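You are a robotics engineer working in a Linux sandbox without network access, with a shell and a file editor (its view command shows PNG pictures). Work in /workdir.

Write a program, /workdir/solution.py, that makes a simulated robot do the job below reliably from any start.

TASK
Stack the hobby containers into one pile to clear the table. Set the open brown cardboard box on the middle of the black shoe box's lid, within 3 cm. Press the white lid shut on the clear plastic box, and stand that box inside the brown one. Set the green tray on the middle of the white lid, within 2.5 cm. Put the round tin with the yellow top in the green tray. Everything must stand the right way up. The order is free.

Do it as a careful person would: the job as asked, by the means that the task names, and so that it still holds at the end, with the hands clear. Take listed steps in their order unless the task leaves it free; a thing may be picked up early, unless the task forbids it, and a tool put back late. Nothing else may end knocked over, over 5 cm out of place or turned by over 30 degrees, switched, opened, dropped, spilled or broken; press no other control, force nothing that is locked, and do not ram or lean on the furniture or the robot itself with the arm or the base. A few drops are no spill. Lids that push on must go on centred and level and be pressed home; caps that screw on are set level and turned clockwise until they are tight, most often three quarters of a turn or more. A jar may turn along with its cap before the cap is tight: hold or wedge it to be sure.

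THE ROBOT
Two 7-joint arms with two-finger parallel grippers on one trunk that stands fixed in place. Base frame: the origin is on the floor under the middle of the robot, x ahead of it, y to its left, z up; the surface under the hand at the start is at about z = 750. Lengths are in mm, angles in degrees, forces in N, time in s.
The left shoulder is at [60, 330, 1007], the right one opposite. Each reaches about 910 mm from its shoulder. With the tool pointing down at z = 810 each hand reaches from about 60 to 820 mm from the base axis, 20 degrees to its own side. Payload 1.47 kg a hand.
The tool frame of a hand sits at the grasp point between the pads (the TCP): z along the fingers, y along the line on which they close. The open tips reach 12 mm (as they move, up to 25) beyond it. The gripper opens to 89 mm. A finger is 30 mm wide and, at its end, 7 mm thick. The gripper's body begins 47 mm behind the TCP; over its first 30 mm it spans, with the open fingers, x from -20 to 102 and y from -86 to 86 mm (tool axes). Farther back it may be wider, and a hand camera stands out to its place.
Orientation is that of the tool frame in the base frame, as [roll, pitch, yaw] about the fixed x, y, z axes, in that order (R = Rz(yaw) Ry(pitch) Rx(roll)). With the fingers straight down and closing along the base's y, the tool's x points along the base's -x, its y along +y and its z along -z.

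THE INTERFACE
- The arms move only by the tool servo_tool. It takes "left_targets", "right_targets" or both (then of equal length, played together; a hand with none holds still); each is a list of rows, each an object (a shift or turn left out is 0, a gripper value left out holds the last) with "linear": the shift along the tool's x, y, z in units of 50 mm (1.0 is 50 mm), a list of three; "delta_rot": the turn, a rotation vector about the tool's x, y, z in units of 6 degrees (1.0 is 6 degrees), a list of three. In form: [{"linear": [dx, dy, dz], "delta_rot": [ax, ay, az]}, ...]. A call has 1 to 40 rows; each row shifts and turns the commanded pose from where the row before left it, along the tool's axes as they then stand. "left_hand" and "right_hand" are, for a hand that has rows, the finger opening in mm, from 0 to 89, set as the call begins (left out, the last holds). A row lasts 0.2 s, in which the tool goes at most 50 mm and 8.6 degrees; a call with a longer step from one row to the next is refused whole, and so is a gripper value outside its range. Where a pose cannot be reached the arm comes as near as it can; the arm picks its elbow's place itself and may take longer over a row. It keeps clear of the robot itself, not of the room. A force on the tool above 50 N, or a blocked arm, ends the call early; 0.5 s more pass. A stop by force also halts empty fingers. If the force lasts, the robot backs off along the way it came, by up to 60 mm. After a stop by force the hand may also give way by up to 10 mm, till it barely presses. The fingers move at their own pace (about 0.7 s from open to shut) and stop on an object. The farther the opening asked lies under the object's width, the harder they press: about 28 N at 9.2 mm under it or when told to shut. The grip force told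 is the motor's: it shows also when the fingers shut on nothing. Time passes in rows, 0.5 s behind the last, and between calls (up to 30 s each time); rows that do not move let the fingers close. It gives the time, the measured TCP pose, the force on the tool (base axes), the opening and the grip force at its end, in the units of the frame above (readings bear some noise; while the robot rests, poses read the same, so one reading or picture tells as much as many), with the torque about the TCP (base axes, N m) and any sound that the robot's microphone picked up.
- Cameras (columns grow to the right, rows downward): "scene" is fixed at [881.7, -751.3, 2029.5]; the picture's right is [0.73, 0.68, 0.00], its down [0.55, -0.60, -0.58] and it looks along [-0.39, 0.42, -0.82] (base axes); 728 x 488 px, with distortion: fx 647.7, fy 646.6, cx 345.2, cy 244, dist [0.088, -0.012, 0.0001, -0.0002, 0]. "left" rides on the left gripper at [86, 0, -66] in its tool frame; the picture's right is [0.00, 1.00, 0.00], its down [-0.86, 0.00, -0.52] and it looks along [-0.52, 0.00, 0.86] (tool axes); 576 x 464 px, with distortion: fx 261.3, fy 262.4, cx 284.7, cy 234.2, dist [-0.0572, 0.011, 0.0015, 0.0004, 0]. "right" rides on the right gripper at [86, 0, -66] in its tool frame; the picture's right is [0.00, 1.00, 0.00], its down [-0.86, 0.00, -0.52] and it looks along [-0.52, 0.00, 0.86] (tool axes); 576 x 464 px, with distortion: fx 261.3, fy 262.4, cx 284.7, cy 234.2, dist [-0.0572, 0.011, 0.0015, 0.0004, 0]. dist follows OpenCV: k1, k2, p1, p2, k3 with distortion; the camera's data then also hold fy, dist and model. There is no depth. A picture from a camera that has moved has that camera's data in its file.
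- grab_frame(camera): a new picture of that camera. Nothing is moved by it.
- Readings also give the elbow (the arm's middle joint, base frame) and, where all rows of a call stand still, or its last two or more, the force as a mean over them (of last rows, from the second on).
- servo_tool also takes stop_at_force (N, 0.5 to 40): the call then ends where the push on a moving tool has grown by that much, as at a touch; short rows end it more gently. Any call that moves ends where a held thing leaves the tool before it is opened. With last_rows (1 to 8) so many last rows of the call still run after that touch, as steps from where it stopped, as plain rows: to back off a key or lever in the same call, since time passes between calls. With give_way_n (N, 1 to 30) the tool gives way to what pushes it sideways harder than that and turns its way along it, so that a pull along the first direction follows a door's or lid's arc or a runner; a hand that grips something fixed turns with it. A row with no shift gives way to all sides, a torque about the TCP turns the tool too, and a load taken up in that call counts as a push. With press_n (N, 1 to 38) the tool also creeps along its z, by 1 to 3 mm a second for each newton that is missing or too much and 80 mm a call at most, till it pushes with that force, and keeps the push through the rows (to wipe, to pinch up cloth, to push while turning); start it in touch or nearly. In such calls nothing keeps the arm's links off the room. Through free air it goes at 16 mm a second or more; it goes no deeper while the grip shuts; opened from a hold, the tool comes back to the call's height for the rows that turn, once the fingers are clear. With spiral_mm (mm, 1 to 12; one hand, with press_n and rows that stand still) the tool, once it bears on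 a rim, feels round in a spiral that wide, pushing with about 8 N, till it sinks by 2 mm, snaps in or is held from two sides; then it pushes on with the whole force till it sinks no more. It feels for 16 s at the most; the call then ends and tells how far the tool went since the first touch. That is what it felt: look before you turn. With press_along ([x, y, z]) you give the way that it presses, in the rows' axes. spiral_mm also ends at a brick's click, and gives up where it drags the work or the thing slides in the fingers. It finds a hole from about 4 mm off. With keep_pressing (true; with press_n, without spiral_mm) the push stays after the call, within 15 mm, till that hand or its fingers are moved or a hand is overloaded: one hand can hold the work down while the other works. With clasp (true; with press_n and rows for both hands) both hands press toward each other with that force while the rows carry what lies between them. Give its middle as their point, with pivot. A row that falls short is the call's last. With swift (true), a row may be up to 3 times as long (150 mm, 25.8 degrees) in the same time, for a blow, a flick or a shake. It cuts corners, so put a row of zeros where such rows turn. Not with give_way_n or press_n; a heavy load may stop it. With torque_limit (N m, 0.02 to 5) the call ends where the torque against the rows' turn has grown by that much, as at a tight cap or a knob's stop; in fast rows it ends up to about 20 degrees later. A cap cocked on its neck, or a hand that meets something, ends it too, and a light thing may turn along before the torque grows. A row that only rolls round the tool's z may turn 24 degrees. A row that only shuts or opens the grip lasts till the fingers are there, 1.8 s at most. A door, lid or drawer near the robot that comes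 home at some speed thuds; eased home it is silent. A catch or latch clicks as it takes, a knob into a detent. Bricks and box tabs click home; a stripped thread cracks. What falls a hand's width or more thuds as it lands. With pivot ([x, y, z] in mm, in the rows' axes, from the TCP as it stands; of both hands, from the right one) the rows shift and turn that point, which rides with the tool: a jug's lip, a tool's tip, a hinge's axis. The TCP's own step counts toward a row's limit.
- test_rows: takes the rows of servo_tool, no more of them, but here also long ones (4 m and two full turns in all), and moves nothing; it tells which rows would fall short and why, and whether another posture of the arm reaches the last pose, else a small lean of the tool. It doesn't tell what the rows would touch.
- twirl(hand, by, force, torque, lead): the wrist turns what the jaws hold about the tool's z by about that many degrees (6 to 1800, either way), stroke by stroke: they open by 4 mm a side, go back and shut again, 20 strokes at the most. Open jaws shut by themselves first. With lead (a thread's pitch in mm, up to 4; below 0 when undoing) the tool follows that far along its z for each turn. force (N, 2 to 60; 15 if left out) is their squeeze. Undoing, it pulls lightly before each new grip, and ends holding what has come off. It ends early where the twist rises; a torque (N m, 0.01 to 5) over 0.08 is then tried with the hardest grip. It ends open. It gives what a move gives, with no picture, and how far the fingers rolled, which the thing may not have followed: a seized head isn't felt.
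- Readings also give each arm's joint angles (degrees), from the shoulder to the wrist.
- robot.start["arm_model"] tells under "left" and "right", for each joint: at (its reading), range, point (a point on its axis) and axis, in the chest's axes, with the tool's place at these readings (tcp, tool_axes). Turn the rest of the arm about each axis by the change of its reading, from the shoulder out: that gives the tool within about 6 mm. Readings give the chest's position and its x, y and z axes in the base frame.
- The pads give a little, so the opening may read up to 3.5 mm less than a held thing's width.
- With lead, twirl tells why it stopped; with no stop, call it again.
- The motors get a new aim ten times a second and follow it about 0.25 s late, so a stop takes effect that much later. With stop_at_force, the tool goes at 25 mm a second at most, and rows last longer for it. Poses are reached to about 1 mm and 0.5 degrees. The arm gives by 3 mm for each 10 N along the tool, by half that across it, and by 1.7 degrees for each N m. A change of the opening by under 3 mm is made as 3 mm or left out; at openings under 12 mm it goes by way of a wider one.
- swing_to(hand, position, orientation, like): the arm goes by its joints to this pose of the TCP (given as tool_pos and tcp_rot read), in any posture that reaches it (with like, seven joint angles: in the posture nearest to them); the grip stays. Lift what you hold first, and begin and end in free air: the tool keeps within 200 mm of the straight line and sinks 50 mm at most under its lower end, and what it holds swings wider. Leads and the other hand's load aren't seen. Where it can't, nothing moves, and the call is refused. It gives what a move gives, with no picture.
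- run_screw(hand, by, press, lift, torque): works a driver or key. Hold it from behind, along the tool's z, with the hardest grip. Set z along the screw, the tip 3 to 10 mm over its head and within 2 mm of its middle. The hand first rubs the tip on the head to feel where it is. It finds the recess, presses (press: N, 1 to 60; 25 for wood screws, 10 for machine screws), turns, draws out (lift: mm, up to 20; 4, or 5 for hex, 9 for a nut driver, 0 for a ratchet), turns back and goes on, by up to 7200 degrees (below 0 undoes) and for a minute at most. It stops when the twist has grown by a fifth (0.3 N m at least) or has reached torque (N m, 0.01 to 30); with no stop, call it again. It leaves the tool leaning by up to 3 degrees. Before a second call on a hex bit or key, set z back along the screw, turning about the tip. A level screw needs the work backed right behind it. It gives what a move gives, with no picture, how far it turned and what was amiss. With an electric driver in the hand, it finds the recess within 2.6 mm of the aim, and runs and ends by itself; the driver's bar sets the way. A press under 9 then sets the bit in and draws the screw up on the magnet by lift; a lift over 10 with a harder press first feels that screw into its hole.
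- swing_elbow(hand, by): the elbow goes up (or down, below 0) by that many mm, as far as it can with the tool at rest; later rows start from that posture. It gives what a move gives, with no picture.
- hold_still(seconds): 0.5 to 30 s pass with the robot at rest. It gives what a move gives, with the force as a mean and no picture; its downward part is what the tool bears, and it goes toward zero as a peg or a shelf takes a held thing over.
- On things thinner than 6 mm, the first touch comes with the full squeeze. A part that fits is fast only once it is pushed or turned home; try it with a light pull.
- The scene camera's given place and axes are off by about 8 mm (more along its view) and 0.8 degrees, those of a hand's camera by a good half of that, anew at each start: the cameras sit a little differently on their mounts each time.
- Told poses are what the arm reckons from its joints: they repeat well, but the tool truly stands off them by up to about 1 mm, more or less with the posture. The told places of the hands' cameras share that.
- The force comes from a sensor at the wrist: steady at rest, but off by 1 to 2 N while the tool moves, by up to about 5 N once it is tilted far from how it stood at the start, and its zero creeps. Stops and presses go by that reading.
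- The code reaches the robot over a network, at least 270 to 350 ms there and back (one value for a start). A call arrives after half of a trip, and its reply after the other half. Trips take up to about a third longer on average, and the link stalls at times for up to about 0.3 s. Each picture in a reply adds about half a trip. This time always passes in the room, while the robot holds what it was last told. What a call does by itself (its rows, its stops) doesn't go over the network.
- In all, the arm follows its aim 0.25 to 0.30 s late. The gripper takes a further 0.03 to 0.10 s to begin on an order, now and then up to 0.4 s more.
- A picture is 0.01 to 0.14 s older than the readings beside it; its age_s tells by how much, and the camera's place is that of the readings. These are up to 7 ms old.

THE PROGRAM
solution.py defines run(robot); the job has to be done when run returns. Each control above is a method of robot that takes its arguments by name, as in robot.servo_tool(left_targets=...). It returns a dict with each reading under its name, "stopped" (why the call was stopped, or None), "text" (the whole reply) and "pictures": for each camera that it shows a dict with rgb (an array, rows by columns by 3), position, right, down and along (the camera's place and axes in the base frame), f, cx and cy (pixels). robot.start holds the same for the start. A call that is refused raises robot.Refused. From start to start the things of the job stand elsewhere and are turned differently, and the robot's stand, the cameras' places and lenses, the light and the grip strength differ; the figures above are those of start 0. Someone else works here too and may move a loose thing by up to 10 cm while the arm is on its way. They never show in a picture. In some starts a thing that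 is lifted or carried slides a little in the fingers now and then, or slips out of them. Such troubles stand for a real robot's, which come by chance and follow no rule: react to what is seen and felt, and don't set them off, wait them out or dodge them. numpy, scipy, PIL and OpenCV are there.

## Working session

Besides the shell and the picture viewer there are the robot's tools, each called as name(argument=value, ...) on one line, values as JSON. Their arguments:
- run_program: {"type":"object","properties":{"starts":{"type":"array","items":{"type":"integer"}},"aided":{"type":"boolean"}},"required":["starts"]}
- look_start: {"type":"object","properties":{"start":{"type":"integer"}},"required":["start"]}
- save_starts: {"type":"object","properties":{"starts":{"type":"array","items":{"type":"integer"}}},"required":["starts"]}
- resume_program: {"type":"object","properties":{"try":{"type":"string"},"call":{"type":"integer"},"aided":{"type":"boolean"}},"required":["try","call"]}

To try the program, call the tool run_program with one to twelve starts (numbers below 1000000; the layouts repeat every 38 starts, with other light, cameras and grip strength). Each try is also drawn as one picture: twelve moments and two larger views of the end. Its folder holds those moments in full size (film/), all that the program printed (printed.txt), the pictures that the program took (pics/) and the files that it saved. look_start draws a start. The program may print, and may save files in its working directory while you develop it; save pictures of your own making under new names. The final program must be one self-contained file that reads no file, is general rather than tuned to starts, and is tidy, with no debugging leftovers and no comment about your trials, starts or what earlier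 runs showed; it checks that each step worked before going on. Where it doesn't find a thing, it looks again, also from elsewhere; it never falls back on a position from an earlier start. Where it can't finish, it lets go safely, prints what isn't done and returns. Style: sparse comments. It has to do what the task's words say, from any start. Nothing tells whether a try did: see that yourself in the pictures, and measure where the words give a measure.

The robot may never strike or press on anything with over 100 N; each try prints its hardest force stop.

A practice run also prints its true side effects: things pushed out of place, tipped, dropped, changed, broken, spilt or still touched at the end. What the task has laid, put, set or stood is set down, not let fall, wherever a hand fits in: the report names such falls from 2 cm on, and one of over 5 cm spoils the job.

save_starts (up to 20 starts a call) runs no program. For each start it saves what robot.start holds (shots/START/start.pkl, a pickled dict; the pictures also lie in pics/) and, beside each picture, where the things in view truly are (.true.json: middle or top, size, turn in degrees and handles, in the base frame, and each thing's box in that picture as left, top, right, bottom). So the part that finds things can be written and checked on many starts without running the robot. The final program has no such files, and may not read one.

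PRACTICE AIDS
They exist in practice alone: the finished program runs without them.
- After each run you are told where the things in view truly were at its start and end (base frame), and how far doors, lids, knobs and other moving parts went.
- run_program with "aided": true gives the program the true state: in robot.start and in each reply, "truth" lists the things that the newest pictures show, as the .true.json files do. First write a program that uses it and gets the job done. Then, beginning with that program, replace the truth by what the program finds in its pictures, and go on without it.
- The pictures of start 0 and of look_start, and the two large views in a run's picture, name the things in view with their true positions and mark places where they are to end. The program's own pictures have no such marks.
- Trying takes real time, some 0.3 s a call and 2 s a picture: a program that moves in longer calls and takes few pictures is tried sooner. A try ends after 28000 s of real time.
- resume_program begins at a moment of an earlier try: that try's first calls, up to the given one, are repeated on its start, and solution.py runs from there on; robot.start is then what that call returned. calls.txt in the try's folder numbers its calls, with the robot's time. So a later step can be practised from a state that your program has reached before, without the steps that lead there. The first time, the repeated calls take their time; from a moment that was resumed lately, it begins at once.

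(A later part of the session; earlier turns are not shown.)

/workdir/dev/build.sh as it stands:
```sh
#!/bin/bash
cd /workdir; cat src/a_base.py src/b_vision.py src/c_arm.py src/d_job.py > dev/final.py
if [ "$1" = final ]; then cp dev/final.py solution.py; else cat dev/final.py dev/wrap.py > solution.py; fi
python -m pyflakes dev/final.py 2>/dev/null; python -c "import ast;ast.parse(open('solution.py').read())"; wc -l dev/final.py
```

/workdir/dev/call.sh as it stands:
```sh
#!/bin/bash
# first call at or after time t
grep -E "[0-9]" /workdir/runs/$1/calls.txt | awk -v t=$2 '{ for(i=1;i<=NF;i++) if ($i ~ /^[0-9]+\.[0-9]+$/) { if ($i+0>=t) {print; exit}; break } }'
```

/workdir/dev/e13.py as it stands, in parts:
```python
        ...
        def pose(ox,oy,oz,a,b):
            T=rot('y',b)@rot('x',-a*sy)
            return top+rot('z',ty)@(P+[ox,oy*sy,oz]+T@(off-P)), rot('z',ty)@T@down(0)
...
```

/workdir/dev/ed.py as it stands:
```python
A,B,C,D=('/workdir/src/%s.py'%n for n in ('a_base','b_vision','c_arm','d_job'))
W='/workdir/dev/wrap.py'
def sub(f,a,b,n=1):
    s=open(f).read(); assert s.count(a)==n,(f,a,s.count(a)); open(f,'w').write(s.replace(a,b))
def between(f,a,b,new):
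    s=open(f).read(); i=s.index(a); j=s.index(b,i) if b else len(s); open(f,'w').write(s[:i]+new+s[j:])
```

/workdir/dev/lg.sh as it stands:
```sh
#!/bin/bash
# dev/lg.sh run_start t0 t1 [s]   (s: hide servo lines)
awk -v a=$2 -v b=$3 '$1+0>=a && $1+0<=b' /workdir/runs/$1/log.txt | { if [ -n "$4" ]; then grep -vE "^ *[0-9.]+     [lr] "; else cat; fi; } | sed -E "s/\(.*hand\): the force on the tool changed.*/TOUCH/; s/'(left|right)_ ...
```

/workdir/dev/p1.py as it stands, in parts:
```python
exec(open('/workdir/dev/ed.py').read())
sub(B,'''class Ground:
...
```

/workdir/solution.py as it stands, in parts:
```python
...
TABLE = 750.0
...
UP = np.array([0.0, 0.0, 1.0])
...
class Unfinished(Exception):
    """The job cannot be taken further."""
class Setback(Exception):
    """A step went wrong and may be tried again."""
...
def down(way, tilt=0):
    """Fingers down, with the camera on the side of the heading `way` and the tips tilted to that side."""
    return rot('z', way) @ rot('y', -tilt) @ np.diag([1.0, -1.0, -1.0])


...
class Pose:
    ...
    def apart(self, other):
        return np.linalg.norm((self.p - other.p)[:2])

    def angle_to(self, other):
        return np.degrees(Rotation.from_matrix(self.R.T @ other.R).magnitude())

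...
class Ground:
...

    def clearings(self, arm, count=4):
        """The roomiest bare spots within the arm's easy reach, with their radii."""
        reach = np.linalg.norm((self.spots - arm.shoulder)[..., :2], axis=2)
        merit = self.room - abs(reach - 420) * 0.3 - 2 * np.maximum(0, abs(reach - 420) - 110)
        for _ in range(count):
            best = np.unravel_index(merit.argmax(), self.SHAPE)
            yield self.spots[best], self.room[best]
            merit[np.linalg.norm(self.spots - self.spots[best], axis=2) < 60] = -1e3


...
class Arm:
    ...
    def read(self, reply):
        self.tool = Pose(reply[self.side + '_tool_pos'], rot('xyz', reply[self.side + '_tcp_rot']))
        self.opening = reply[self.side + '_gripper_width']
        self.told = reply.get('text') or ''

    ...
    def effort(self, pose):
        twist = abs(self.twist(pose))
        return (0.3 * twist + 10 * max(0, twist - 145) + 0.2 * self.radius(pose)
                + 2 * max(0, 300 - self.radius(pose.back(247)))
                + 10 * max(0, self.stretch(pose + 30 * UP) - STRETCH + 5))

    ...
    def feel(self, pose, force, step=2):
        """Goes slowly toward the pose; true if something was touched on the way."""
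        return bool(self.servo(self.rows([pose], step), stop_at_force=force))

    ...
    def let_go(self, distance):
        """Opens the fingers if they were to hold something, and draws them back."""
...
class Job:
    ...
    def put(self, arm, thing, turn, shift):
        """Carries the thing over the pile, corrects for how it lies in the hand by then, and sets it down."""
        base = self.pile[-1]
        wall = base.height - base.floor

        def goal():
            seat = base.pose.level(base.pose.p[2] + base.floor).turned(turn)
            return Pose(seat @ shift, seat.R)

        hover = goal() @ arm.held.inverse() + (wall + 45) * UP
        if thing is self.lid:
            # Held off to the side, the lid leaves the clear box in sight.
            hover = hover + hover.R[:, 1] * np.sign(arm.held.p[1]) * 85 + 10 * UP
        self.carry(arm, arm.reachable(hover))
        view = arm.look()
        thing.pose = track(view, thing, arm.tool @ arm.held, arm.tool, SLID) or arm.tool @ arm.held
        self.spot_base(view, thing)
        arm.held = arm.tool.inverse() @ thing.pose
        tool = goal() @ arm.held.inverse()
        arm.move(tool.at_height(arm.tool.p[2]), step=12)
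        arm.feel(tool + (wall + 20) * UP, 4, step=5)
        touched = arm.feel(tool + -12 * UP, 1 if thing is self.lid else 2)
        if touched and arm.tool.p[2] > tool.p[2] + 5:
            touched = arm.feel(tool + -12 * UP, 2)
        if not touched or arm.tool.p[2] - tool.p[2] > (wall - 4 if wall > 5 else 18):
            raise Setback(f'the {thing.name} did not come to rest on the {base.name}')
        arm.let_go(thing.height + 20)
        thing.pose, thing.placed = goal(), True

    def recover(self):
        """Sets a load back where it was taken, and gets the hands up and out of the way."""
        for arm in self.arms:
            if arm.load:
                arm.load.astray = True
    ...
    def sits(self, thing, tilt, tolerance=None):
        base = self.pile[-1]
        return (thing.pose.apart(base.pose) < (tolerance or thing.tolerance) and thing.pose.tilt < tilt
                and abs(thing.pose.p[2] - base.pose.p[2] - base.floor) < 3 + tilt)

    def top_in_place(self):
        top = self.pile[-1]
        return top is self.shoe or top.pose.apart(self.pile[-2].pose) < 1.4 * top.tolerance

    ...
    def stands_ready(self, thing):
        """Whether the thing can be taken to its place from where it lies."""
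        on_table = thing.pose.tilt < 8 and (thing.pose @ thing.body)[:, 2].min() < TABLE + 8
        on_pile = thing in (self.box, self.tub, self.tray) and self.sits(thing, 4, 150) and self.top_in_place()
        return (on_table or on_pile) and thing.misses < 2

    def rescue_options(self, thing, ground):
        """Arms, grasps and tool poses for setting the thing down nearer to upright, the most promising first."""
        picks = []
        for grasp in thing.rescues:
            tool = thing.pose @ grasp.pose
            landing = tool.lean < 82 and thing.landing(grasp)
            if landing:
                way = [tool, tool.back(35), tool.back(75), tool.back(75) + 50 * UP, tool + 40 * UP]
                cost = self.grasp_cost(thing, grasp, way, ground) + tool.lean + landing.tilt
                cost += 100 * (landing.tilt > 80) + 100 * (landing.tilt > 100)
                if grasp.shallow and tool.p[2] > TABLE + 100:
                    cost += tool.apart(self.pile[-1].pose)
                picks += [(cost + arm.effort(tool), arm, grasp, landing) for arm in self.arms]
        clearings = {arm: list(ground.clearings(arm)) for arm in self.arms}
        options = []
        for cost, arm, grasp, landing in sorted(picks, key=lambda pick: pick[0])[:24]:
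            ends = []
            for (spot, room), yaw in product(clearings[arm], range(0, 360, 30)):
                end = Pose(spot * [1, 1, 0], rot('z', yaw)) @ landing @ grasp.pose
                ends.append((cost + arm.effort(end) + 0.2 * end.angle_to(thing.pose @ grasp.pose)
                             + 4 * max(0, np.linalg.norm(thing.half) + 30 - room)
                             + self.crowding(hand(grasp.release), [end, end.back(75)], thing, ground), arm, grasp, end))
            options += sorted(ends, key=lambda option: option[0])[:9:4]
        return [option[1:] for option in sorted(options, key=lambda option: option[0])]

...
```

run_program(starts=[200,201,202,203,204,205,206,207,208,209,210,211], aided=true)

```text
start 200: the program ran to its end; ended at 313 s after 159 calls; force stops 0; side effects: none; picture: runs/066_start200/film.png
truly, at the start (base frame, mm): kit box middle [419.0, 485.0, 768.0], turned -150.0 degrees; box lid middle [490.0, 50.0, 852.0], turned 0.0 degrees; lidded parts box middle [387.0, -351.0, 780.0], turned 112.0 degrees; kit box top [419.0, 485.0, 751.0], turned -150.0 degrees; parts tray middle [712.0, -219.0, 758.0], turned 0.0 degrees; lid middle [560.0, -180.0, 763.0], turned -90.0 degrees; tin of beeswax middle [607.0, 227.0, 762.0], turned -149.0 degrees; parts tray top [712.0, -219.0, 751.0], turned 0.0 degrees; shoe box middle [490.0, 50.0, 808.0], turned 0.0 degrees
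truly, at the end (base frame, mm): kit box middle [490.0, 50.0, 888.0], turned 180.0 degrees; box lid middle [490.0, 50.0, 852.0], turned 0.0 degrees; lidded parts box middle [489.0, 57.0, 902.0], turned -179.0 degrees; parts tray middle [489.0, 57.0, 948.0], turned 2.0 degrees; lid middle [489.0, 57.0, 931.0], turned 1.0 degrees; tin of beeswax middle [489.0, 55.0, 954.0], turned 79.0 degrees; parts tray top [489.0, 57.0, 941.0], turned 2.0 degrees
The pile is complete.

start 201: the program ran to its end; ended at 322 s after 160 calls; force stops 0; side effects: none; picture: runs/066_start201/film.png
truly, at the start (base frame, mm): kit box middle [425.0, 290.0, 768.0], turned 80.0 degrees; box lid middle [440.0, 0.0, 852.0], turned 0.0 degrees; lidded parts box middle [477.0, -531.0, 780.0], turned 144.0 degrees; kit box top [425.0, 290.0, 751.0], turned 80.0 degrees; parts tray middle [782.0, -244.0, 758.0], turned 0.0 degrees; lid middle [510.0, -230.0, 763.0], turned -90.0 degrees; tin of beeswax middle [610.0, 200.0, 762.0], turned -90.0 degrees; parts tray top [782.0, -244.0, 751.0], turned 0.0 degrees; shoe box middle [440.0, 0.0, 808.0], turned 0.0 degrees; front bumper middle [643.0, -23.0, 751.0], turned -12.0 degrees; rear bumper middle [667.0, 10.0, 751.0], turned -49.0 degrees; hub disc middle [686.0, 33.0, 751.0], turned -25.0 degrees; side panel middle [735.0, 90.0, 807.0], turned 18.0 degrees; axle bar middle [683.0, -70.0, 751.0], turned -80.0 degrees; hub disc middle [694.0, -28.0, 751.0], turned -132.0 degrees; plywood sheet middle [725.0, -385.0, 751.0], turned -8.0 degrees
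truly, at the end (base frame, mm): kit box middle [441.0, 4.0, 887.0], turned 1.0 degrees; box lid middle [440.0, 0.0, 851.0], turned 0.0 degrees; lidded parts box middle [439.0, 10.0, 902.0], turned -179.0 degrees; parts tray middle [439.0, 9.0, 947.0], turned 1.0 degrees; lid middle [439.0, 10.0, 931.0], turned 1.0 degrees; tin of beeswax middle [439.0, 6.0, 953.0], turned -149.0 degrees; parts tray top [439.0, 9.0, 940.0], turned 1.0 degrees
The pile is complete.

start 202: the program ran to its end; ended at 314 s after 160 calls; force stops 0; side effects: none; picture: runs/066_start202/film.png
truly, at the start (base frame, mm): kit box middle [311.0, 402.0, 768.0], turned -94.0 degrees; box lid middle [390.0, 50.0, 852.0], turned 0.0 degrees; lidded parts box middle [319.0, -560.0, 780.0], turned 75.0 degrees; kit box top [311.0, 402.0, 751.0], turned -94.0 degrees; parts tray middle [688.0, -218.0, 758.0], turned 0.0 degrees; lid middle [460.0, -180.0, 763.0], turned -90.0 degrees; tin of beeswax middle [541.0, 247.0, 762.0], turned -93.0 degrees; parts tray top [688.0, -218.0, 751.0], turned 0.0 degrees; shoe box middle [390.0, 50.0, 808.0], turned 0.0 degrees; side panel middle [685.0, 140.0, 807.0], turned 18.0 degrees; front bumper middle [593.0, 27.0, 751.0], turned -12.0 degrees; rear bumper middle [617.0, 60.0, 751.0], turned -49.0 degrees; hub disc middle [636.0, 83.0, 751.0], turned -25.0 degrees; hub disc middle [644.0, 22.0, 751.0], turned -132.0 degrees; windscreen frame middle [685.0, 168.0, 789.0], turned 108.0 degrees; axle bar middle [633.0, -20.0, 751.0], turned -80.0 degrees
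truly, at the end (base frame, mm): kit box middle [391.0, 50.0, 888.0], turned -90.0 degrees; box lid middle [390.0, 50.0, 852.0], turned 0.0 degrees; lidded parts box middle [398.0, 51.0, 902.0], turned -179.0 degrees; kit box top [391.0, 50.0, 871.0], turned -90.0 degrees; parts tray middle [398.0, 51.0, 948.0], turned 1.0 degrees; lid middle [398.0, 51.0, 931.0], turned 1.0 degrees; tin of beeswax middle [399.0, 51.0, 954.0], turned -150.0 degrees; parts tray top [398.0, 51.0, 941.0], turned 1.0 degrees; display base middle [605.0, -555.0, 756.0], turned -90.0 degrees
The pile is complete.

start 203: the program ran to its end; ended at 331 s after 164 calls; force stops 0; side effects: none; picture: runs/066_start203/film.png
truly, at the start (base frame, mm): kit box middle [422.0, 337.0, 768.0], turned 164.0 degrees; box lid middle [440.0, 0.0, 852.0], turned 0.0 degrees; lidded parts box middle [363.0, -317.0, 780.0], turned 60.0 degrees; kit box top [422.0, 337.0, 751.0], turned 164.0 degrees; parts tray middle [833.0, -201.0, 758.0], turned 0.0 degrees; lid middle [510.0, -230.0, 763.0], turned -90.0 degrees; tin of beeswax middle [610.0, 200.0, 762.0], turned -90.0 degrees; parts tray top [833.0, -201.0, 751.0], turned 0.0 degrees; shoe box middle [440.0, 0.0, 808.0], turned 0.0 degrees; side panel middle [735.0, 90.0, 807.0], turned 18.0 degrees; front bumper middle [643.0, -23.0, 751.0], turned -12.0 degrees; rear bumper middle [667.0, 10.0, 751.0], turned -49.0 degrees; windscreen frame middle [735.0, 118.0, 789.0], turned 108.0 degrees; hub disc middle [686.0, 33.0, 751.0], turned -25.0 degrees; wing mirror middle [716.0, 189.0, 751.0], turned 40.0 degrees; steering wheel middle [738.0, 104.0, 771.0], turned 108.0 degrees
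truly, at the end (base frame, mm): kit box middle [440.0, 1.0, 887.0], turned 90.0 degrees; box lid middle [440.0, 0.0, 851.0], turned 0.0 degrees; lidded parts box middle [450.0, 12.0, 902.0], turned 0.0 degrees; parts tray middle [450.0, 12.0, 947.0], turned 1.0 degrees; lid middle [450.0, 12.0, 931.0], turned 0.0 degrees; tin of beeswax middle [449.0, 10.0, 953.0], turned -150.0 degrees; parts tray top [450.0, 12.0, 940.0], turned 1.0 degrees
The pile is complete.

start 204: the program ran to its end; ended at 317 s after 158 calls; force stops 0; side effects: none; picture: runs/066_start204/film.png
truly, at the start (base frame, mm): kit box middle [413.0, 431.0, 768.0], turned 100.0 degrees; box lid middle [440.0, 50.0, 852.0], turned 0.0 degrees; lidded parts box middle [507.0, -455.0, 780.0], turned 130.0 degrees; kit box top [413.0, 431.0, 751.0], turned 100.0 degrees; parts tray middle [720.0, -207.0, 758.0], turned 0.0 degrees; lid middle [510.0, -180.0, 763.0], turned -90.0 degrees; tin of beeswax middle [592.0, 209.0, 762.0], turned -91.0 degrees; parts tray top [720.0, -207.0, 751.0], turned 0.0 degrees; shoe box middle [440.0, 50.0, 808.0], turned 0.0 degrees; front bumper middle [643.0, 27.0, 751.0], turned -12.0 degrees; rear bumper middle [667.0, 60.0, 751.0], turned -49.0 degrees; hub disc middle [686.0, 83.0, 751.0], turned -25.0 degrees; axle bar middle [683.0, -20.0, 751.0], turned -80.0 degrees; side panel middle [735.0, 140.0, 807.0], turned 18.0 degrees; hub disc middle [694.0, 22.0, 751.0], turned -132.0 degrees; dashboard middle [716.0, 91.0, 751.0], turned -109.0 degrees
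truly, at the end (base frame, mm): kit box middle [441.0, 50.0, 888.0], turned 0.0 degrees; box lid middle [440.0, 50.0, 852.0], turned 0.0 degrees; lidded parts box middle [448.0, 50.0, 902.0], turned -179.0 degrees; kit box top [441.0, 50.0, 871.0], turned 0.0 degrees; parts tray middle [448.0, 50.0, 948.0], turned 1.0 degrees; lid middle [448.0, 50.0, 931.0], turned 1.0 degrees; tin of beeswax middle [448.0, 50.0, 954.0], turned -120.0 degrees; parts tray top [448.0, 50.0, 941.0], turned 1.0 degrees
The pile is complete.

start 205: the program ran to its end; ended at 332 s after 167 calls; force stops 0; side effects: none; picture: runs/066_start205/film.png
truly, at the start (base frame, mm): kit box middle [382.0, 314.0, 768.0], turned 91.0 degrees; box lid middle [390.0, 100.0, 852.0], turned 0.0 degrees; lidded parts box middle [369.0, -413.0, 780.0], turned 138.0 degrees; kit box top [382.0, 314.0, 751.0], turned 91.0 degrees; parts tray middle [749.0, -126.0, 758.0], turned 0.0 degrees; lid middle [460.0, -130.0, 763.0], turned -90.0 degrees; tin of beeswax middle [560.0, 300.0, 762.0], turned -90.0 degrees; parts tray top [749.0, -126.0, 751.0], turned 0.0 degrees; shoe box middle [390.0, 100.0, 808.0], turned 0.0 degrees; front bumper middle [593.0, 77.0, 751.0], turned -12.0 degrees; rear bumper middle [617.0, 110.0, 751.0], turned -49.0 degrees; axle bar middle [633.0, 30.0, 751.0], turned -80.0 degrees; hub disc middle [636.0, 133.0, 751.0], turned -25.0 degrees; side panel middle [685.0, 190.0, 807.0], turned 18.0 degrees; hub disc middle [644.0, 72.0, 751.0], turned -132.0 degrees; plywood sheet middle [675.0, -285.0, 751.0], turned -8.0 degrees
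truly, at the end (base frame, mm): kit box middle [391.0, 102.0, 887.0], turned 90.0 degrees; box lid middle [390.0, 100.0, 851.0], turned 0.0 degrees; lidded parts box middle [396.0, 111.0, 902.0], turned -179.0 degrees; kit box top [391.0, 102.0, 871.0], turned 90.0 degrees; parts tray middle [395.0, 118.0, 947.0], turned 2.0 degrees; lid middle [396.0, 111.0, 931.0], turned 1.0 degrees; tin of beeswax middle [396.0, 116.0, 953.0], turned 166.0 degrees; parts tray top [395.0, 118.0, 940.0], turned 2.0 degrees; display base middle [605.0, -505.0, 756.0], turned -90.0 degrees
The pile is complete.

start 206: the program ran to its end; ended at 498 s after 229 calls; force stops 0; side effects: none; picture: runs/066_start206/film.png
truly, at the start (base frame, mm): kit box middle [406.0, 394.0, 768.0], turned -129.0 degrees; box lid middle [440.0, 100.0, 852.0], turned 0.0 degrees; lidded parts box middle [376.0, -490.0, 780.0], turned 83.0 degrees; kit box top [406.0, 394.0, 751.0], turned -129.0 degrees; parts tray middle [661.0, -97.0, 758.0], turned 0.0 degrees; lid middle [510.0, -130.0, 763.0], turned -90.0 degrees; tin of beeswax middle [615.0, 306.0, 762.0], turned -83.0 degrees; parts tray top [661.0, -97.0, 751.0], turned 0.0 degrees; shoe box middle [440.0, 100.0, 808.0], turned 0.0 degrees; front bumper middle [643.0, 77.0, 751.0], turned -12.0 degrees; rear bumper middle [667.0, 110.0, 751.0], turned -49.0 degrees; side panel middle [735.0, 190.0, 807.0], turned 18.0 degrees; hub disc middle [686.0, 133.0, 751.0], turned -25.0 degrees; windscreen frame middle [735.0, 218.0, 789.0], turned 108.0 degrees; hub disc middle [694.0, 72.0, 751.0], turned -132.0 degrees; dashboard middle [716.0, 141.0, 751.0], turned -109.0 degrees
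truly, at the end (base frame, mm): kit box middle [439.0, 101.0, 888.0], turned 180.0 degrees; box lid middle [440.0, 100.0, 852.0], turned 0.0 degrees; lidded parts box middle [446.0, 100.0, 902.0], turned 179.0 degrees; parts tray middle [446.0, 101.0, 948.0], turned 0.0 degrees; lid middle [446.0, 100.0, 931.0], turned -1.0 degrees; tin of beeswax middle [446.0, 99.0, 954.0], turned -173.0 degrees; parts tray top [446.0, 101.0, 941.0], turned 0.0 degrees
Trying again: the white lid slipped out.
The pile is complete.

start 207: the program ran to its end; ended at 821 s after 383 calls; force stops 0; side effects: none; picture: runs/066_start207/film.png
truly, at the start (base frame, mm): kit box middle [339.0, 561.0, 768.0], turned 40.0 degrees; box lid middle [390.0, 100.0, 852.0], turned 0.0 degrees; lidded parts box middle [445.0, -531.0, 780.0], turned 78.0 degrees; kit box top [339.0, 561.0, 751.0], turned 40.0 degrees; parts tray middle [514.0, -347.0, 758.0], turned 0.0 degrees; lid middle [460.0, -130.0, 763.0], turned -90.0 degrees; tin of beeswax middle [565.0, 313.0, 762.0], turned 6.0 degrees; parts tray top [514.0, -347.0, 751.0], turned 0.0 degrees; shoe box middle [390.0, 100.0, 808.0], turned 0.0 degrees; front bumper middle [593.0, 77.0, 751.0], turned -12.0 degrees; rear bumper middle [617.0, 110.0, 751.0], turned -49.0 degrees; side panel middle [685.0, 190.0, 807.0], turned 18.0 degrees; hub disc middle [636.0, 133.0, 751.0], turned -25.0 degrees; hub disc middle [644.0, 72.0, 751.0], turned -132.0 degrees; axle bar middle [633.0, 30.0, 751.0], turned -80.0 degrees; dashboard middle [666.0, 141.0, 751.0], turned -109.0 degrees
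truly, at the end (base frame, mm): kit box middle [390.0, 100.0, 888.0], turned -90.0 degrees; box lid middle [390.0, 100.0, 852.0], turned 0.0 degrees; lidded parts box middle [382.0, 99.0, 902.0], turned 180.0 degrees; parts tray middle [382.0, 100.0, 948.0], turned 0.0 degrees; lid middle [382.0, 99.0, 931.0], turned 180.0 degrees; tin of beeswax middle [382.0, 99.0, 954.0], turned -81.0 degrees; parts tray top [382.0, 100.0, 941.0], turned 0.0 degrees; display base middle [605.0, -505.0, 756.0], turned -90.0 degrees
truly, parts that move: kitchen scale tare button slides from 0 (shut) to 2 (open) mm: -0 at the start, -0 to -0 on the way, -0 at the end
Trying again: the clear box slipped out.
Trying again: the white lid slipped out.
Trying again: the green tray slipped out.
Trying again: the round tin slipped out.
The pile is complete.

start 208: the program ran to its end; ended at 336 s after 165 calls; force stops 0; side effects: none; picture: runs/066_start208/film.png
truly, at the start (base frame, mm): kit box middle [373.0, 324.0, 768.0], turned -146.0 degrees; box lid middle [440.0, 50.0, 852.0], turned 0.0 degrees; lidded parts box middle [350.0, -439.0, 780.0], turned 28.0 degrees; kit box top [373.0, 324.0, 751.0], turned -146.0 degrees; parts tray middle [781.0, -168.0, 758.0], turned 0.0 degrees; lid middle [510.0, -180.0, 763.0], turned -90.0 degrees; tin of beeswax middle [610.0, 250.0, 762.0], turned -90.0 degrees; parts tray top [781.0, -168.0, 751.0], turned 0.0 degrees; shoe box middle [440.0, 50.0, 808.0], turned 0.0 degrees; front bumper middle [643.0, 27.0, 751.0], turned -12.0 degrees; rear bumper middle [667.0, 60.0, 751.0], turned -49.0 degrees; side panel middle [735.0, 140.0, 807.0], turned 18.0 degrees; hub disc middle [686.0, 83.0,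 751.0], turned -25.0 degrees
truly, at the end (base frame, mm): kit box middle [444.0, 51.0, 887.0], turned -180.0 degrees; box lid middle [440.0, 50.0, 851.0], turned 0.0 degrees; lidded parts box middle [454.0, 59.0, 902.0], turned 0.0 degrees; parts tray middle [454.0, 59.0, 947.0], turned 0.0 degrees; lid middle [454.0, 59.0, 931.0], turned 0.0 degrees; tin of beeswax middle [453.0, 58.0, 953.0], turned 164.0 degrees; parts tray top [454.0, 59.0, 940.0], turned 0.0 degrees
The pile is complete.

start 209: the program ran to its end; ended at 367 s after 175 calls; force stops 0; side effects: none; picture: runs/066_start209/film.png
truly, at the start (base frame, mm): kit box middle [453.0, 464.0, 768.0], turned -176.0 degrees; box lid middle [440.0, 50.0, 852.0], turned 0.0 degrees; lidded parts box middle [335.0, -524.0, 780.0], turned 40.0 degrees; kit box top [453.0, 464.0, 751.0], turned -176.0 degrees; parts tray middle [698.0, -203.0, 758.0], turned 0.0 degrees; lid middle [510.0, -180.0, 763.0], turned -90.0 degrees; tin of beeswax middle [610.0, 250.0, 762.0], turned -90.0 degrees; parts tray top [698.0, -203.0, 751.0], turned 0.0 degrees; shoe box middle [440.0, 50.0, 808.0], turned 0.0 degrees; front bumper middle [643.0, 27.0, 751.0], turned -12.0 degrees; rear bumper middle [667.0, 60.0, 751.0], turned -49.0 degrees; side panel middle [735.0, 140.0, 807.0], turned 18.0 degrees; hub disc middle [686.0, 83.0, 751.0], turned -25.0 degrees; hub disc middle [694.0, 22.0, 751.0], turned -132.0 degrees; axle bar middle [683.0, -20.0, 751.0], turned -80.0 degrees; dashboard middle [716.0, 91.0, 751.0], turned -109.0 degrees
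truly, at the end (base frame, mm): kit box middle [439.0, 51.0, 887.0], turned 90.0 degrees; box lid middle [440.0, 50.0, 851.0], turned 0.0 degrees; lidded parts box middle [450.0, 60.0, 902.0], turned 0.0 degrees; kit box top [439.0, 51.0, 871.0], turned 90.0 degrees; parts tray middle [450.0, 61.0, 947.0], turned 0.0 degrees; lid middle [450.0, 60.0, 931.0], turned 0.0 degrees; tin of beeswax middle [449.0, 59.0, 953.0], turned -151.0 degrees; parts tray top [450.0, 61.0, 940.0], turned 0.0 degrees
Trying again: the green tray has been moved.
The pile is complete.

start 210: the program ran to its end; ended at 319 s after 160 calls; force stops 0; side effects: none; picture: runs/066_start210/film.png
truly, at the start (base frame, mm): kit box middle [396.0, 431.0, 768.0], turned -71.0 degrees; box lid middle [440.0, 100.0, 852.0], turned 0.0 degrees; lidded parts box middle [490.0, -498.0, 780.0], turned 174.0 degrees; kit box top [396.0, 431.0, 751.0], turned -71.0 degrees; parts tray middle [691.0, -135.0, 758.0], turned 0.0 degrees; lid middle [510.0, -130.0, 763.0], turned -90.0 degrees; tin of beeswax middle [623.0, 305.0, 762.0], turned 176.0 degrees; parts tray top [691.0, -135.0, 751.0], turned 0.0 degrees; shoe box middle [440.0, 100.0, 808.0], turned 0.0 degrees; front bumper middle [643.0, 77.0, 751.0], turned -12.0 degrees; plywood sheet middle [725.0, -285.0, 751.0], turned -8.0 degrees; rear bumper middle [667.0, 110.0, 751.0], turned -49.0 degrees; axle bar middle [683.0, 30.0, 751.0], turned -80.0 degrees; hub disc middle [686.0, 133.0, 751.0], turned -25.0 degrees; hub disc middle [694.0, 72.0, 751.0], turned -132.0 degrees; hub disc middle [766.0, -255.0, 751.0], turned -8.0 degrees
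truly, at the end (base frame, mm): kit box middle [441.0, 101.0, 888.0], turned -90.0 degrees; box lid middle [440.0, 100.0, 852.0], turned 0.0 degrees; lidded parts box middle [440.0, 92.0, 902.0], turned -180.0 degrees; kit box top [441.0, 101.0, 871.0], turned -90.0 degrees; parts tray middle [439.0, 93.0, 948.0], turned 1.0 degrees; lid middle [440.0, 92.0, 931.0], turned 0.0 degrees; tin of beeswax middle [440.0, 94.0, 954.0], turned 82.0 degrees; parts tray top [439.0, 93.0, 941.0], turned 1.0 degrees
The pile is complete.

start 211: the program ran to its end; ended at 788 s after 356 calls; force stops 0; side effects: none; picture: runs/066_start211/film.png
truly, at the start (base frame, mm): kit box middle [426.0, 471.0, 768.0], turned 157.0 degrees; box lid middle [440.0, 100.0, 852.0], turned 0.0 degrees; lidded parts box middle [529.0, -500.0, 780.0], turned 95.0 degrees; kit box top [426.0, 471.0, 751.0], turned 157.0 degrees; parts tray middle [802.0, -139.0, 758.0], turned 0.0 degrees; lid middle [510.0, -130.0, 763.0], turned -90.0 degrees; tin of beeswax middle [654.0, 312.0, 762.0], turned 92.0 degrees; parts tray top [802.0, -139.0, 751.0], turned 0.0 degrees; shoe box middle [440.0, 100.0, 808.0], turned 0.0 degrees; front bumper middle [643.0, 77.0, 751.0], turned -12.0 degrees; spoked wheel middle [704.0, -32.0, 751.0], turned 6.0 degrees; rear bumper middle [667.0, 110.0, 751.0], turned -49.0 degrees; plywood sheet middle [725.0, -285.0, 751.0], turned -8.0 degrees
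truly, at the end (base frame, mm): kit box middle [441.0, 103.0, 888.0], turned 90.0 degrees; box lid middle [440.0, 100.0, 852.0], turned 0.0 degrees; lidded parts box middle [442.0, 96.0, 902.0], turned 178.0 degrees; kit box top [441.0, 103.0, 871.0], turned 90.0 degrees; parts tray middle [441.0, 96.0, 948.0], turned -2.0 degrees; lid middle [442.0, 96.0, 931.0], turned -2.0 degrees; tin of beeswax middle [441.0, 95.0, 954.0], turned -44.0 degrees; parts tray top [441.0, 96.0, 941.0], turned -2.0 degrees
Trying again: the brown box did not come to rest on the black shoe box.
Trying again: the clear box slipped out.
Trying again: the white lid slipped out.
Trying again: the white lid is not between the fingers.
Trying again: the green tray slipped out.
The pile is complete.
```

```bash
cd /workdir; python dev/sum.py 066
```

```text
200: N L4.9 L3.8 309 The pile is complete.
201: N L4.6 L2.6 317 The pile is complete.
202: N L4.5 L3.3 310 The pile is complete.
203: N N L4.9 L2.9 327 The pile is complete.
204: N L4.1 L2.8 313 The pile is complete.
205: N N L5.9 L3.7 328 The pile is complete.
206: 195 lid slipped out. S(480,66,927 t17/17 e1) R(l3 l17 c0 >0) S(438,366,755 t4/3 e0) N L4.0 L3.0 494 The pile is complete.
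207: 144 tub slipped out. S(257,-533,811 t179/180 e2) R(r29 l1 c27 >118) S(379,-546,784 t82/81 e3) R(r2 l76 c0 >0) S(371,-299,749 t3/0 e2) 410 lid slipped out. S(276,-113,770 t180/180 e3) R(r17 l56 c1 >70) S(378,-466,755 t3/3 e1) N L4.2 L3.0 637 tray slipped out. S(513,-355,748 t2/0 e2) 738 tin slipped out. S(566,311,751 t6/0 e1) 817 The pile is complete.
208: N N L5.0 L3.1 332 The pile is complete.
209: N N L4.6 L2.6 268 tray has been moved. 362 The pile is complete.
210: N L4.0 L2.8 316 The pile is complete.
211: 109 box did not come to rest on shoe. S(428,472,750 t0/0 e1) 224 tub slipped out. S(447,-310,750 t0/0 e1) 353 lid slipped out. S(437,114,931 t12/12 e1) R(l2 l12 c0 >0) 417 lid is not between fingers. S(438,120,931 t12/12 e1) R(l7 l12 c0 >0) S(434,459,754 t3/3 e0) N L4.5 L3.5 655 tray slipped out. S(785,-140,748 t2/0 e2) 783 The pile is complete.
```

```bash
cd /workdir; dev/lg.sh 066_start211 84 135; cmp dev/final.py <(cat src/a_base.py src/b_vision.py src/c_arm.py src/d_job.py) && echo same
```

```text
 86.1 l 9 [404.6, 365.6, 826.1] [-179.8, -0.3, -22.4] F [0.2, -0.1, 0.1] w 40.4 
 86.1 SEE 17 confirm brown box 0.80 [427.1, 471.3, 750.0] y157.3 t0.0 ERR [-0.9, -0.7, -0.0] 0.3 (true t0)
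 88.5 l 2 [404.9, 366.5, 826.1] [179.8, 0.3, -22.9] F [0.3, -0.3, 0.0] w 40.4 
 91.6 l 11 {'saf': 3} [404.4, 366.3, 786.6] [-179.8, -0.2, -22.4] F [-0.2, 0.0, 0.2] w 40.4 
 93.6 l 3 {h: 0.0} [404.5, 366.3, 786.3] [-179.8, -0.2, -22.4] F [0.0, 0.04, 0.12] w 1.9 
 93.6 TRACK 18 take brown box 0.78 [427.5, 472.6, 750.6] y157.4 t0.3 ERR [-1.2, -1.0, 0.6] -0.6 (true t0)
 96.0 l 4 [404.1, 366.1, 798.1] [-179.9, -0.2, -22.4] F [0.2, 0.1, -0.7] w 1.9 
 98.6 l 8 [405.1, 366.1, 951.6] [-179.9, -0.2, -22.4] F [0.1, 0.0, -0.8] w 1.9 
 101.7 l 11 [332.7, 80.6, 950.2] [179.5, 0.0, -90.2] F [0.1, 0.2, -0.6] w 1.9 
 101.7 TRACK 19 put brown box 0.78 [439.3, 96.8, 912.6] y89.7 t1.6 ERR [-2.6, -1.4, 16.6] -0.3 (true t9)
 101.7 FOLLOW 19 put black shoe box 0.00 NONE
 103.8 l 2 [335.0, 82.2, 951.4] [-179.5, 1.6, -90.1] F [0.3, 0.0, -0.5] w 1.9 
 106.1 l 5 {'saf': 4} [333.7, 82.3, 928.4] [179.8, 1.9, -90.1] F [-0.2, 0.1, -0.7] w 1.9 row 5 TOUCH
 107.6 l 17 {'saf': 2} [333.9, 82.8, 927.6] [179.6, 1.6, -90.1] F [0.2, -0.2, -0.1] w 1.9 row 3 TOUCH
 109.0 l 17 {'saf': 2} [333.7, 82.7, 927.4] [179.6, 1.6, -90.2] F [0.1, 0.0, 0.1] w 1.9 row 3 TOUCH
 109.0 SAY Trying again: the brown box did not come to rest on the black shoe box.
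 110.8 l 4 [333.5, 82.7, 939.4] [179.4, 1.5, -90.1] F [0.2, -0.3, -1.0] w 1.9 
 112.3 l 3 [333.4, 82.7, 982.6] [179.9, 1.8, -90.1] F [0.2, 0.1, -0.5] w 1.9 
 115.5 l 11 [405.7, 366.3, 981.5] [-179.9, 0.0, -22.5] F [0.2, -0.1, -0.8] w 1.9 
 117.6 l 6 [403.4, 365.7, 866.4] [-179.9, 0.0, -22.6] F [0.2, 0.0, -0.5] w 1.9 
 122.6 l 39 {'saf': 2} [405.0, 365.5, 810.1] [-179.9, 0.0, -22.6] F [0.2, 0.2, -0.1] w 1.9 row 21 TOUCH
 124.3 l 3 {h: 30.0} [405.0, 365.6, 810.2] [-180.0, -0.5, -22.6] F [0.13, 0.0, -0.18] w 30.0 
 126.6 l 7 [403.7, 365.6, 886.0] [-180.0, -0.5, -22.6] F [-0.1, 0.1, -0.2] w 30.0 
 126.6 LETGO
 129.8 l 11 [470.7, 367.8, 1169.5] [-179.8, 0.1, -68.9] F [0.1, 0.0, -0.2] w 30.0 
 133.8 l 12 [534.3, 509.8, 1168.9] [179.9, 0.3, 20.7] F [0.0, 0.0, -0.5] w 30.0 
same
```

```bash
cd /workdir && dev/lg.sh 066_start211 335 430 | grep -v SEARCH; python dev/res.py 066_start211 358 'box,tub'; cat >> solution.py <<'EOF'
def _ready(self, thing):
    thing.placed=True
    return True
Job.stands_ready=_ready
_sits=Job.sits
Job.sits=lambda s,t,tilt,tol=None: _sits(s,t,tilt+(4 if t is s.lid else 0),60 if t is s.lid else tol)
_adv=Job.advance
def _advance(s):
    if s.lid in s.pile: raise Unfinished('enough')
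    _adv(s)
Job.advance=_advance
EOF
```

```text
 335.9 l 4 {'press_n': 3, h: 0.0} [553.7, -132.0, 793.1] [179.6, 3.9, -90.3] F [-0.19, 0.76, 3.26] w 12.0 
 335.9 TRACK 53 take white lid 0.94 [510.6, -129.3, 754.4] y-90.6 t3.6 ERR [-0.2, 0.7, -1.1] -0.6 (true t3)
 338.3 l 4 [553.4, -132.3, 803.1] [179.7, 3.9, -90.3] F [0.2, 0.2, -0.3] w 12.0 
 341.5 l 11 [525.1, -103.6, 1027.1] [179.7, 3.9, -90.3] F [0.3, 0.2, 0.2] w 12.0 
 345.0 l 13 [435.5, 65.1, 1025.6] [179.7, 0.4, -0.4] F [0.3, 0.3, -0.2] w 12.0 
 345.0 TRACK 54 put white lid 0.91 [435.2, 21.8, 986.7] y-0.8 t0.7 ERR [0.3, -0.1, -0.8] -0.8 (true t0)
 345.0 FOLLOW 54 put clear box 0.92 [440.2, 102.8, 871.5] y-1.0 t0.0 ERR [-1.2, 0.2, -0.0] -0.0 (true t0)
 348.4 l 9 [437.4, 150.2, 1026.2] [-179.9, 0.2, -0.5] F [0.2, 0.2, -0.4] w 12.0 
 350.7 l 7 {'saf': 4} [437.4, 149.9, 991.4] [-179.9, 0.2, -0.5] F [0.0, 0.0, -0.4] w 11.5 
 353.3 l 17 {'saf': 1} [437.0, 149.5, 981.2] [-179.5, -0.1, -0.5] F [0.0, 0.0, -0.1] w 0.0 row 8 TOUCH
 353.3 SAY Trying again: the white lid slipped out.
 355.2 l 3 {h: 20.0} [437.2, 149.3, 980.3] [-179.5, -0.1, -0.5] F [0.13, 0.09, -0.08] w 19.9 
 357.4 l 6 [437.3, 149.2, 1056.0] [-179.5, -0.1, -0.5] F [0.1, 0.1, 0.3] w 19.9 
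 357.4 LETGO
 361.6 l 16 [379.8, 12.2, 1170.2] [-179.9, -0.1, -121.0] F [-0.1, 0.1, 0.6] w 19.9 
 365.6 l 12 [532.0, 51.2, 1169.2] [-179.9, 0.1, -30.3] F [0.2, 0.0, -0.2] w 19.9 
 369.6 l 12 [493.5, 201.8, 1171.1] [-179.8, 0.1, 59.1] F [0.2, 0.0, -0.2] w 19.9 
 373.5 l 4 [439.4, 117.5, 1141.0] [179.7, -0.1, 80.3] F [0.0, -0.2, 0.0] w 19.9 
 378.3 l 15 [441.9, 113.3, 1143.0] [180.0, 0.0, -29.6] F [0.0, 0.2, 0.1] w 19.9 
 382.8 l 15 [436.0, 113.0, 1141.5] [179.9, -0.2, -139.4] F [0.1, 0.1, -0.2] w 19.9 
 382.8 FOLLOW 59 sightings clear box 0.00 NONE
 382.8 SURVEY white lid misses 0 [437.2, 113.5, 930.8] y179.7 t11.9 ERR [0.9, 0.2, -0.8] -0.3 (true t12)
 391.9 l 29 [481.1, 479.8, 1199.6] [180.0, 0.2, 90.0] F [0.1, 0.0, -0.2] w 19.9 
 396.0 l 12 [339.2, 450.2, 1099.4] [-179.8, -0.4, -0.3] F [0.2, -0.1, -0.4] w 19.9 
 399.4 r 12 [481.0, -479.3, 1200.6] [-179.9, -0.2, -89.9] F [0.4, 0.0, -0.3] w 30.0 
 403.4 r 12 [339.2, -449.6, 1100.1] [-179.9, -0.1, -0.2] F [0.0, -0.2, 0.0] w 30.0 
 403.4 OPTION left 2 lean 11.9 cost 0 land 0.0 lean 0.0 [455.0, 362.5, 788.0] z 1026.6
 403.4 CAN True
 407.2 l 10 {h: 26.0} [433.1, 95.0, 1049.3] [168.5, -1.8, -0.1] F [-0.3, 0.3, 0.2] w 25.9 
 408.6 l 2 [432.9, 95.5, 1049.3] [168.2, -2.3, -0.1] F [0.0, 0.1, -0.2] w 25.9 
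 412.9 l 17 {'saf': 3} [435.4, 81.6, 986.1] [168.2, -2.2, -0.5] F [0.0, 0.3, -0.1] w 25.9 
 415.6 l 9 {'saf': 2} [435.1, 79.0, 974.2] [168.6, -2.5, -0.6] F [-0.3, 0.1, 1.2] w 25.9 row 9 TOUCH
 417.6 l 4 {'press_n': 3, h: 0.0} [435.2, 78.9, 973.8] [168.5, -2.5, -0.6] F [-0.52, 0.37, 2.02] w 0.0 
 417.6 SAY Trying again: the white lid is not between the fingers.
 419.4 l 3 {h: 20.0} [436.0, 79.0, 974.4] [168.5, -2.5, -0.5] F [-0.11, 0.54, 3.92] w 20.4 
 422.0 l 7 [432.1, 93.8, 1045.8] [168.5, -2.5, -0.6] F [-0.1, 0.3, -0.1] w 19.9 
 422.0 LETGO
 426.3 l 17 [382.3, 17.7, 1170.0] [-179.9, 0.0, -119.6] F [0.1, 0.1, -0.1] w 19.9 
1452 dev/final.py
168 361.6 s servo_tool
```

resume_program(try="066_start211", call=167, aided=true)

```text
start 211: the program ran to its end; ended at 473 s after 50 calls; force stops 0; side effects: none; picture: runs/067_start211/film.png
truly, at the start (base frame, mm): kit box middle [426.0, 471.0, 768.0], turned 157.0 degrees; box lid middle [440.0, 100.0, 852.0], turned 0.0 degrees; lidded parts box middle [529.0, -500.0, 780.0], turned 95.0 degrees; kit box top [426.0, 471.0, 751.0], turned 157.0 degrees; parts tray middle [802.0, -139.0, 758.0], turned 0.0 degrees; lid middle [510.0, -130.0, 763.0], turned -90.0 degrees; tin of beeswax middle [654.0, 312.0, 762.0], turned 92.0 degrees; parts tray top [802.0, -139.0, 751.0], turned 0.0 degrees; shoe box middle [440.0, 100.0, 808.0], turned 0.0 degrees; front bumper middle [643.0, 77.0, 751.0], turned -12.0 degrees; spoked wheel middle [704.0, -32.0, 751.0], turned 6.0 degrees; rear bumper middle [667.0, 110.0, 751.0], turned -49.0 degrees; plywood sheet middle [725.0, -285.0, 751.0], turned -8.0 degrees
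truly, at the end (base frame, mm): kit box middle [441.0, 104.0, 888.0], turned 90.0 degrees; box lid middle [440.0, 100.0, 852.0], turned 0.0 degrees; lidded parts box middle [450.0, 100.0, 902.0], turned 179.0 degrees; parts tray middle [802.0, -139.0, 758.0], turned 0.0 degrees; lid middle [450.0, 100.0, 931.0], turned 0.0 degrees; tin of beeswax middle [654.0, 312.0, 762.0], turned 92.0 degrees; parts tray top [802.0, -139.0, 751.0], turned 0.0 degrees
Stopped enough
```

```bash
cd /workdir && python dev/sum.py 067; dev/lg.sh 066_start206 180 225 | grep -v SEARCH
```

```text
211: S(437,113,931 t12/12 e1) N N L4.5 L3.4 468 Stopped enough
 181.1 l 2 [470.1, -133.6, 810.8] [179.6, 3.5, -89.5] F [-0.1, 0.3, 0.2] w 26.0 
 182.6 l 3 {'saf': 3} [469.4, -131.6, 799.3] [180.0, 3.8, -89.5] F [0.0, 0.5, 0.0] w 26.0 
 184.6 l 8 {'saf': 2} [469.4, -132.2, 793.6] [180.0, 3.8, -89.5] F [0.0, 0.2, 0.4] w 26.0 row 5 TOUCH
 187.1 l 4 {'press_n': 3, h: 0.0} [469.7, -132.5, 793.7] [-179.9, 3.8, -90.0] F [-0.72, 1.13, 3.43] w 12.0 
 187.1 TRACK 30 take white lid 0.95 [513.8, -130.1, 752.7] y-89.6 t3.8 ERR [-0.3, 1.8, -2.8] 0.4 (true t3)
 189.6 l 4 [469.1, -131.7, 803.9] [-180.0, 3.8, -90.0] F [0.1, 0.3, -0.4] w 12.0 
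 192.5 l 10 [471.1, -132.3, 1028.9] [-180.0, 3.8, -90.0] F [-0.1, 0.3, -0.5] w 12.0 
 195.2 l 13 [445.0, 69.2, 1027.8] [179.3, 0.9, -23.2] F [0.0, 0.2, 0.0] w 0.0 row 10 (left hand): the held thing left the tool; the commanded 
 195.2 SAY Trying again: the white lid slipped out.
 197.0 l 3 {h: 20.0} [445.0, 69.3, 1027.6] [179.4, 0.9, -23.2] F [-0.15, 0.18, 0.05] w 20.0 
 199.4 l 7 [446.2, 69.6, 1102.8] [179.4, 0.9, -23.2] F [-0.1, 0.3, -0.3] w 20.0 
 199.4 LETGO
 202.9 l 13 [408.9, 13.2, 1170.0] [180.0, 0.1, -118.6] F [0.0, 0.4, 0.0] w 20.0 
 207.0 l 12 [551.6, 59.6, 1169.4] [179.6, 0.0, -28.8] F [-0.1, 0.4, -0.2] w 20.0 
 210.9 l 12 [514.9, 206.3, 1170.7] [-179.8, -0.2, 61.3] F [0.1, 0.3, -0.2] w 20.0 
 216.0 l 5 [481.4, 66.4, 1137.5] [179.7, 0.0, 77.7] F [0.1, 0.3, 0.0] w 20.0 
 220.5 l 15 [484.0, 63.3, 1138.0] [-180.0, 0.1, -32.4] F [0.0, 0.2, -0.2] w 20.0 
 225.0 l 15 [479.2, 61.8, 1138.2] [-179.8, 0.2, -142.3] F [0.4, 0.3, 0.0] w 20.0 
 225.0 FOLLOW 35 sightings clear box 0.78 [440.7, 99.4, 871.5] y179.6 t0.0 ERR [-0.7, 0.6, -0.0] 0.6 (true t0)
 225.0 SURVEY white lid misses 0 [479.9, 65.8, 927.3] y-23.6 t17.4 ERR [1.0, -0.2, -0.6] 0.4 (true t17)
```

```bash
cd /workdir && cat > dev/p2.py <<'EOF'
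exec(open('/workdir/dev/ed.py').read())
between(D,'''        touched = arm.feel(tool + -12 * UP, 1 if''','''        arm.let_go(thing.height + 20)''','''        try:
            touched = arm.feel(tool + -12 * UP, 1 if thing is self.lid else 2)
            if touched and arm.tool.p[2] > tool.p[2] + 5:
                touched = arm.feel(tool + -12 * UP, 2)
        except Setback:
            # What comes out of the fingers on touching down is as good as set down.
            touched, thing.astray = True, arm.tool.p[2] > tool.p[2] + 15
            if thing.astray:
                raise
        if not touched or arm.tool.p[2] - tool.p[2] > (wall - 4 if wall > 5 else 30):
            raise Setback(f'the {thing.name} did not come to rest on the {base.name}')
''')
between(D,'''        on_table = thing.pose.tilt < 8''','''        return (on_table or''','''        on_table = thing.pose.tilt < 16 and (thing.pose @ thing.body)[:, 2].min() < TABLE + 8
        on_pile = thing is not self.tin and self.sits(thing, 4 if thing.flat else 20, 150) and self.top_in_place()
''')
sub(D,'''                ends.append((cost + arm.effort(end) + 0.2 * end.angle_to(thing.pose @ grasp.pose)
''','''                ends.append((cost + arm.effort(end) + 0.2 * end.angle_to(thing.pose @ grasp.pose)
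                             + 0.15 * (end.apart(thing.pose) + end.apart(self.shoe.pose))
''')
sub(B,'def clearings(self, arm, count=4)','def clearings(self, arm, count=6)')
EOF
python dev/p2.py && python dev/res.py 066_start206 199.4 'box,tub'; cat >> solution.py <<'EOF'
_adv=Job.advance
def _advance(s):
    if s.lid in s.pile: raise Unfinished('enough')
    _adv(s)
Job.advance=_advance
EOF
```

```text
1459 dev/final.py
94 199.4 s servo_tool
```

resume_program(try="066_start206", call=94, aided=true)

```text
start 206: the program ran to its end; ended at 344 s after 66 calls; force stops 0; side effects: none; picture: runs/068_start206/film.png
truly, at the start (base frame, mm): kit box middle [406.0, 394.0, 768.0], turned -129.0 degrees; box lid middle [440.0, 100.0, 852.0], turned 0.0 degrees; lidded parts box middle [376.0, -490.0, 780.0], turned 83.0 degrees; kit box top [406.0, 394.0, 751.0], turned -129.0 degrees; parts tray middle [661.0, -97.0, 758.0], turned 0.0 degrees; lid middle [510.0, -130.0, 763.0], turned -90.0 degrees; tin of beeswax middle [615.0, 306.0, 762.0], turned -83.0 degrees; parts tray top [661.0, -97.0, 751.0], turned 0.0 degrees; shoe box middle [440.0, 100.0, 808.0], turned 0.0 degrees; front bumper middle [643.0, 77.0, 751.0], turned -12.0 degrees; rear bumper middle [667.0, 110.0, 751.0], turned -49.0 degrees; side panel middle [735.0, 190.0, 807.0], turned 18.0 degrees; hub disc middle [686.0, 133.0, 751.0], turned -25.0 degrees; windscreen frame middle [735.0, 218.0, 789.0], turned 108.0 degrees; hub disc middle [694.0, 72.0, 751.0], turned -132.0 degrees; dashboard middle [716.0, 141.0, 751.0], turned -109.0 degrees
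truly, at the end (base frame, mm): kit box middle [439.0, 101.0, 888.0], turned 180.0 degrees; box lid middle [440.0, 100.0, 852.0], turned 0.0 degrees; lidded parts box middle [447.0, 101.0, 902.0], turned 180.0 degrees; kit box top [439.0, 101.0, 871.0], turned 180.0 degrees; parts tray middle [661.0, -97.0, 758.0], turned 0.0 degrees; lid middle [447.0, 101.0, 931.0], turned 0.0 degrees; tin of beeswax middle [615.0, 306.0, 762.0], turned -83.0 degrees; parts tray top [661.0, -97.0, 751.0], turned 0.0 degrees
Stopped enough
```

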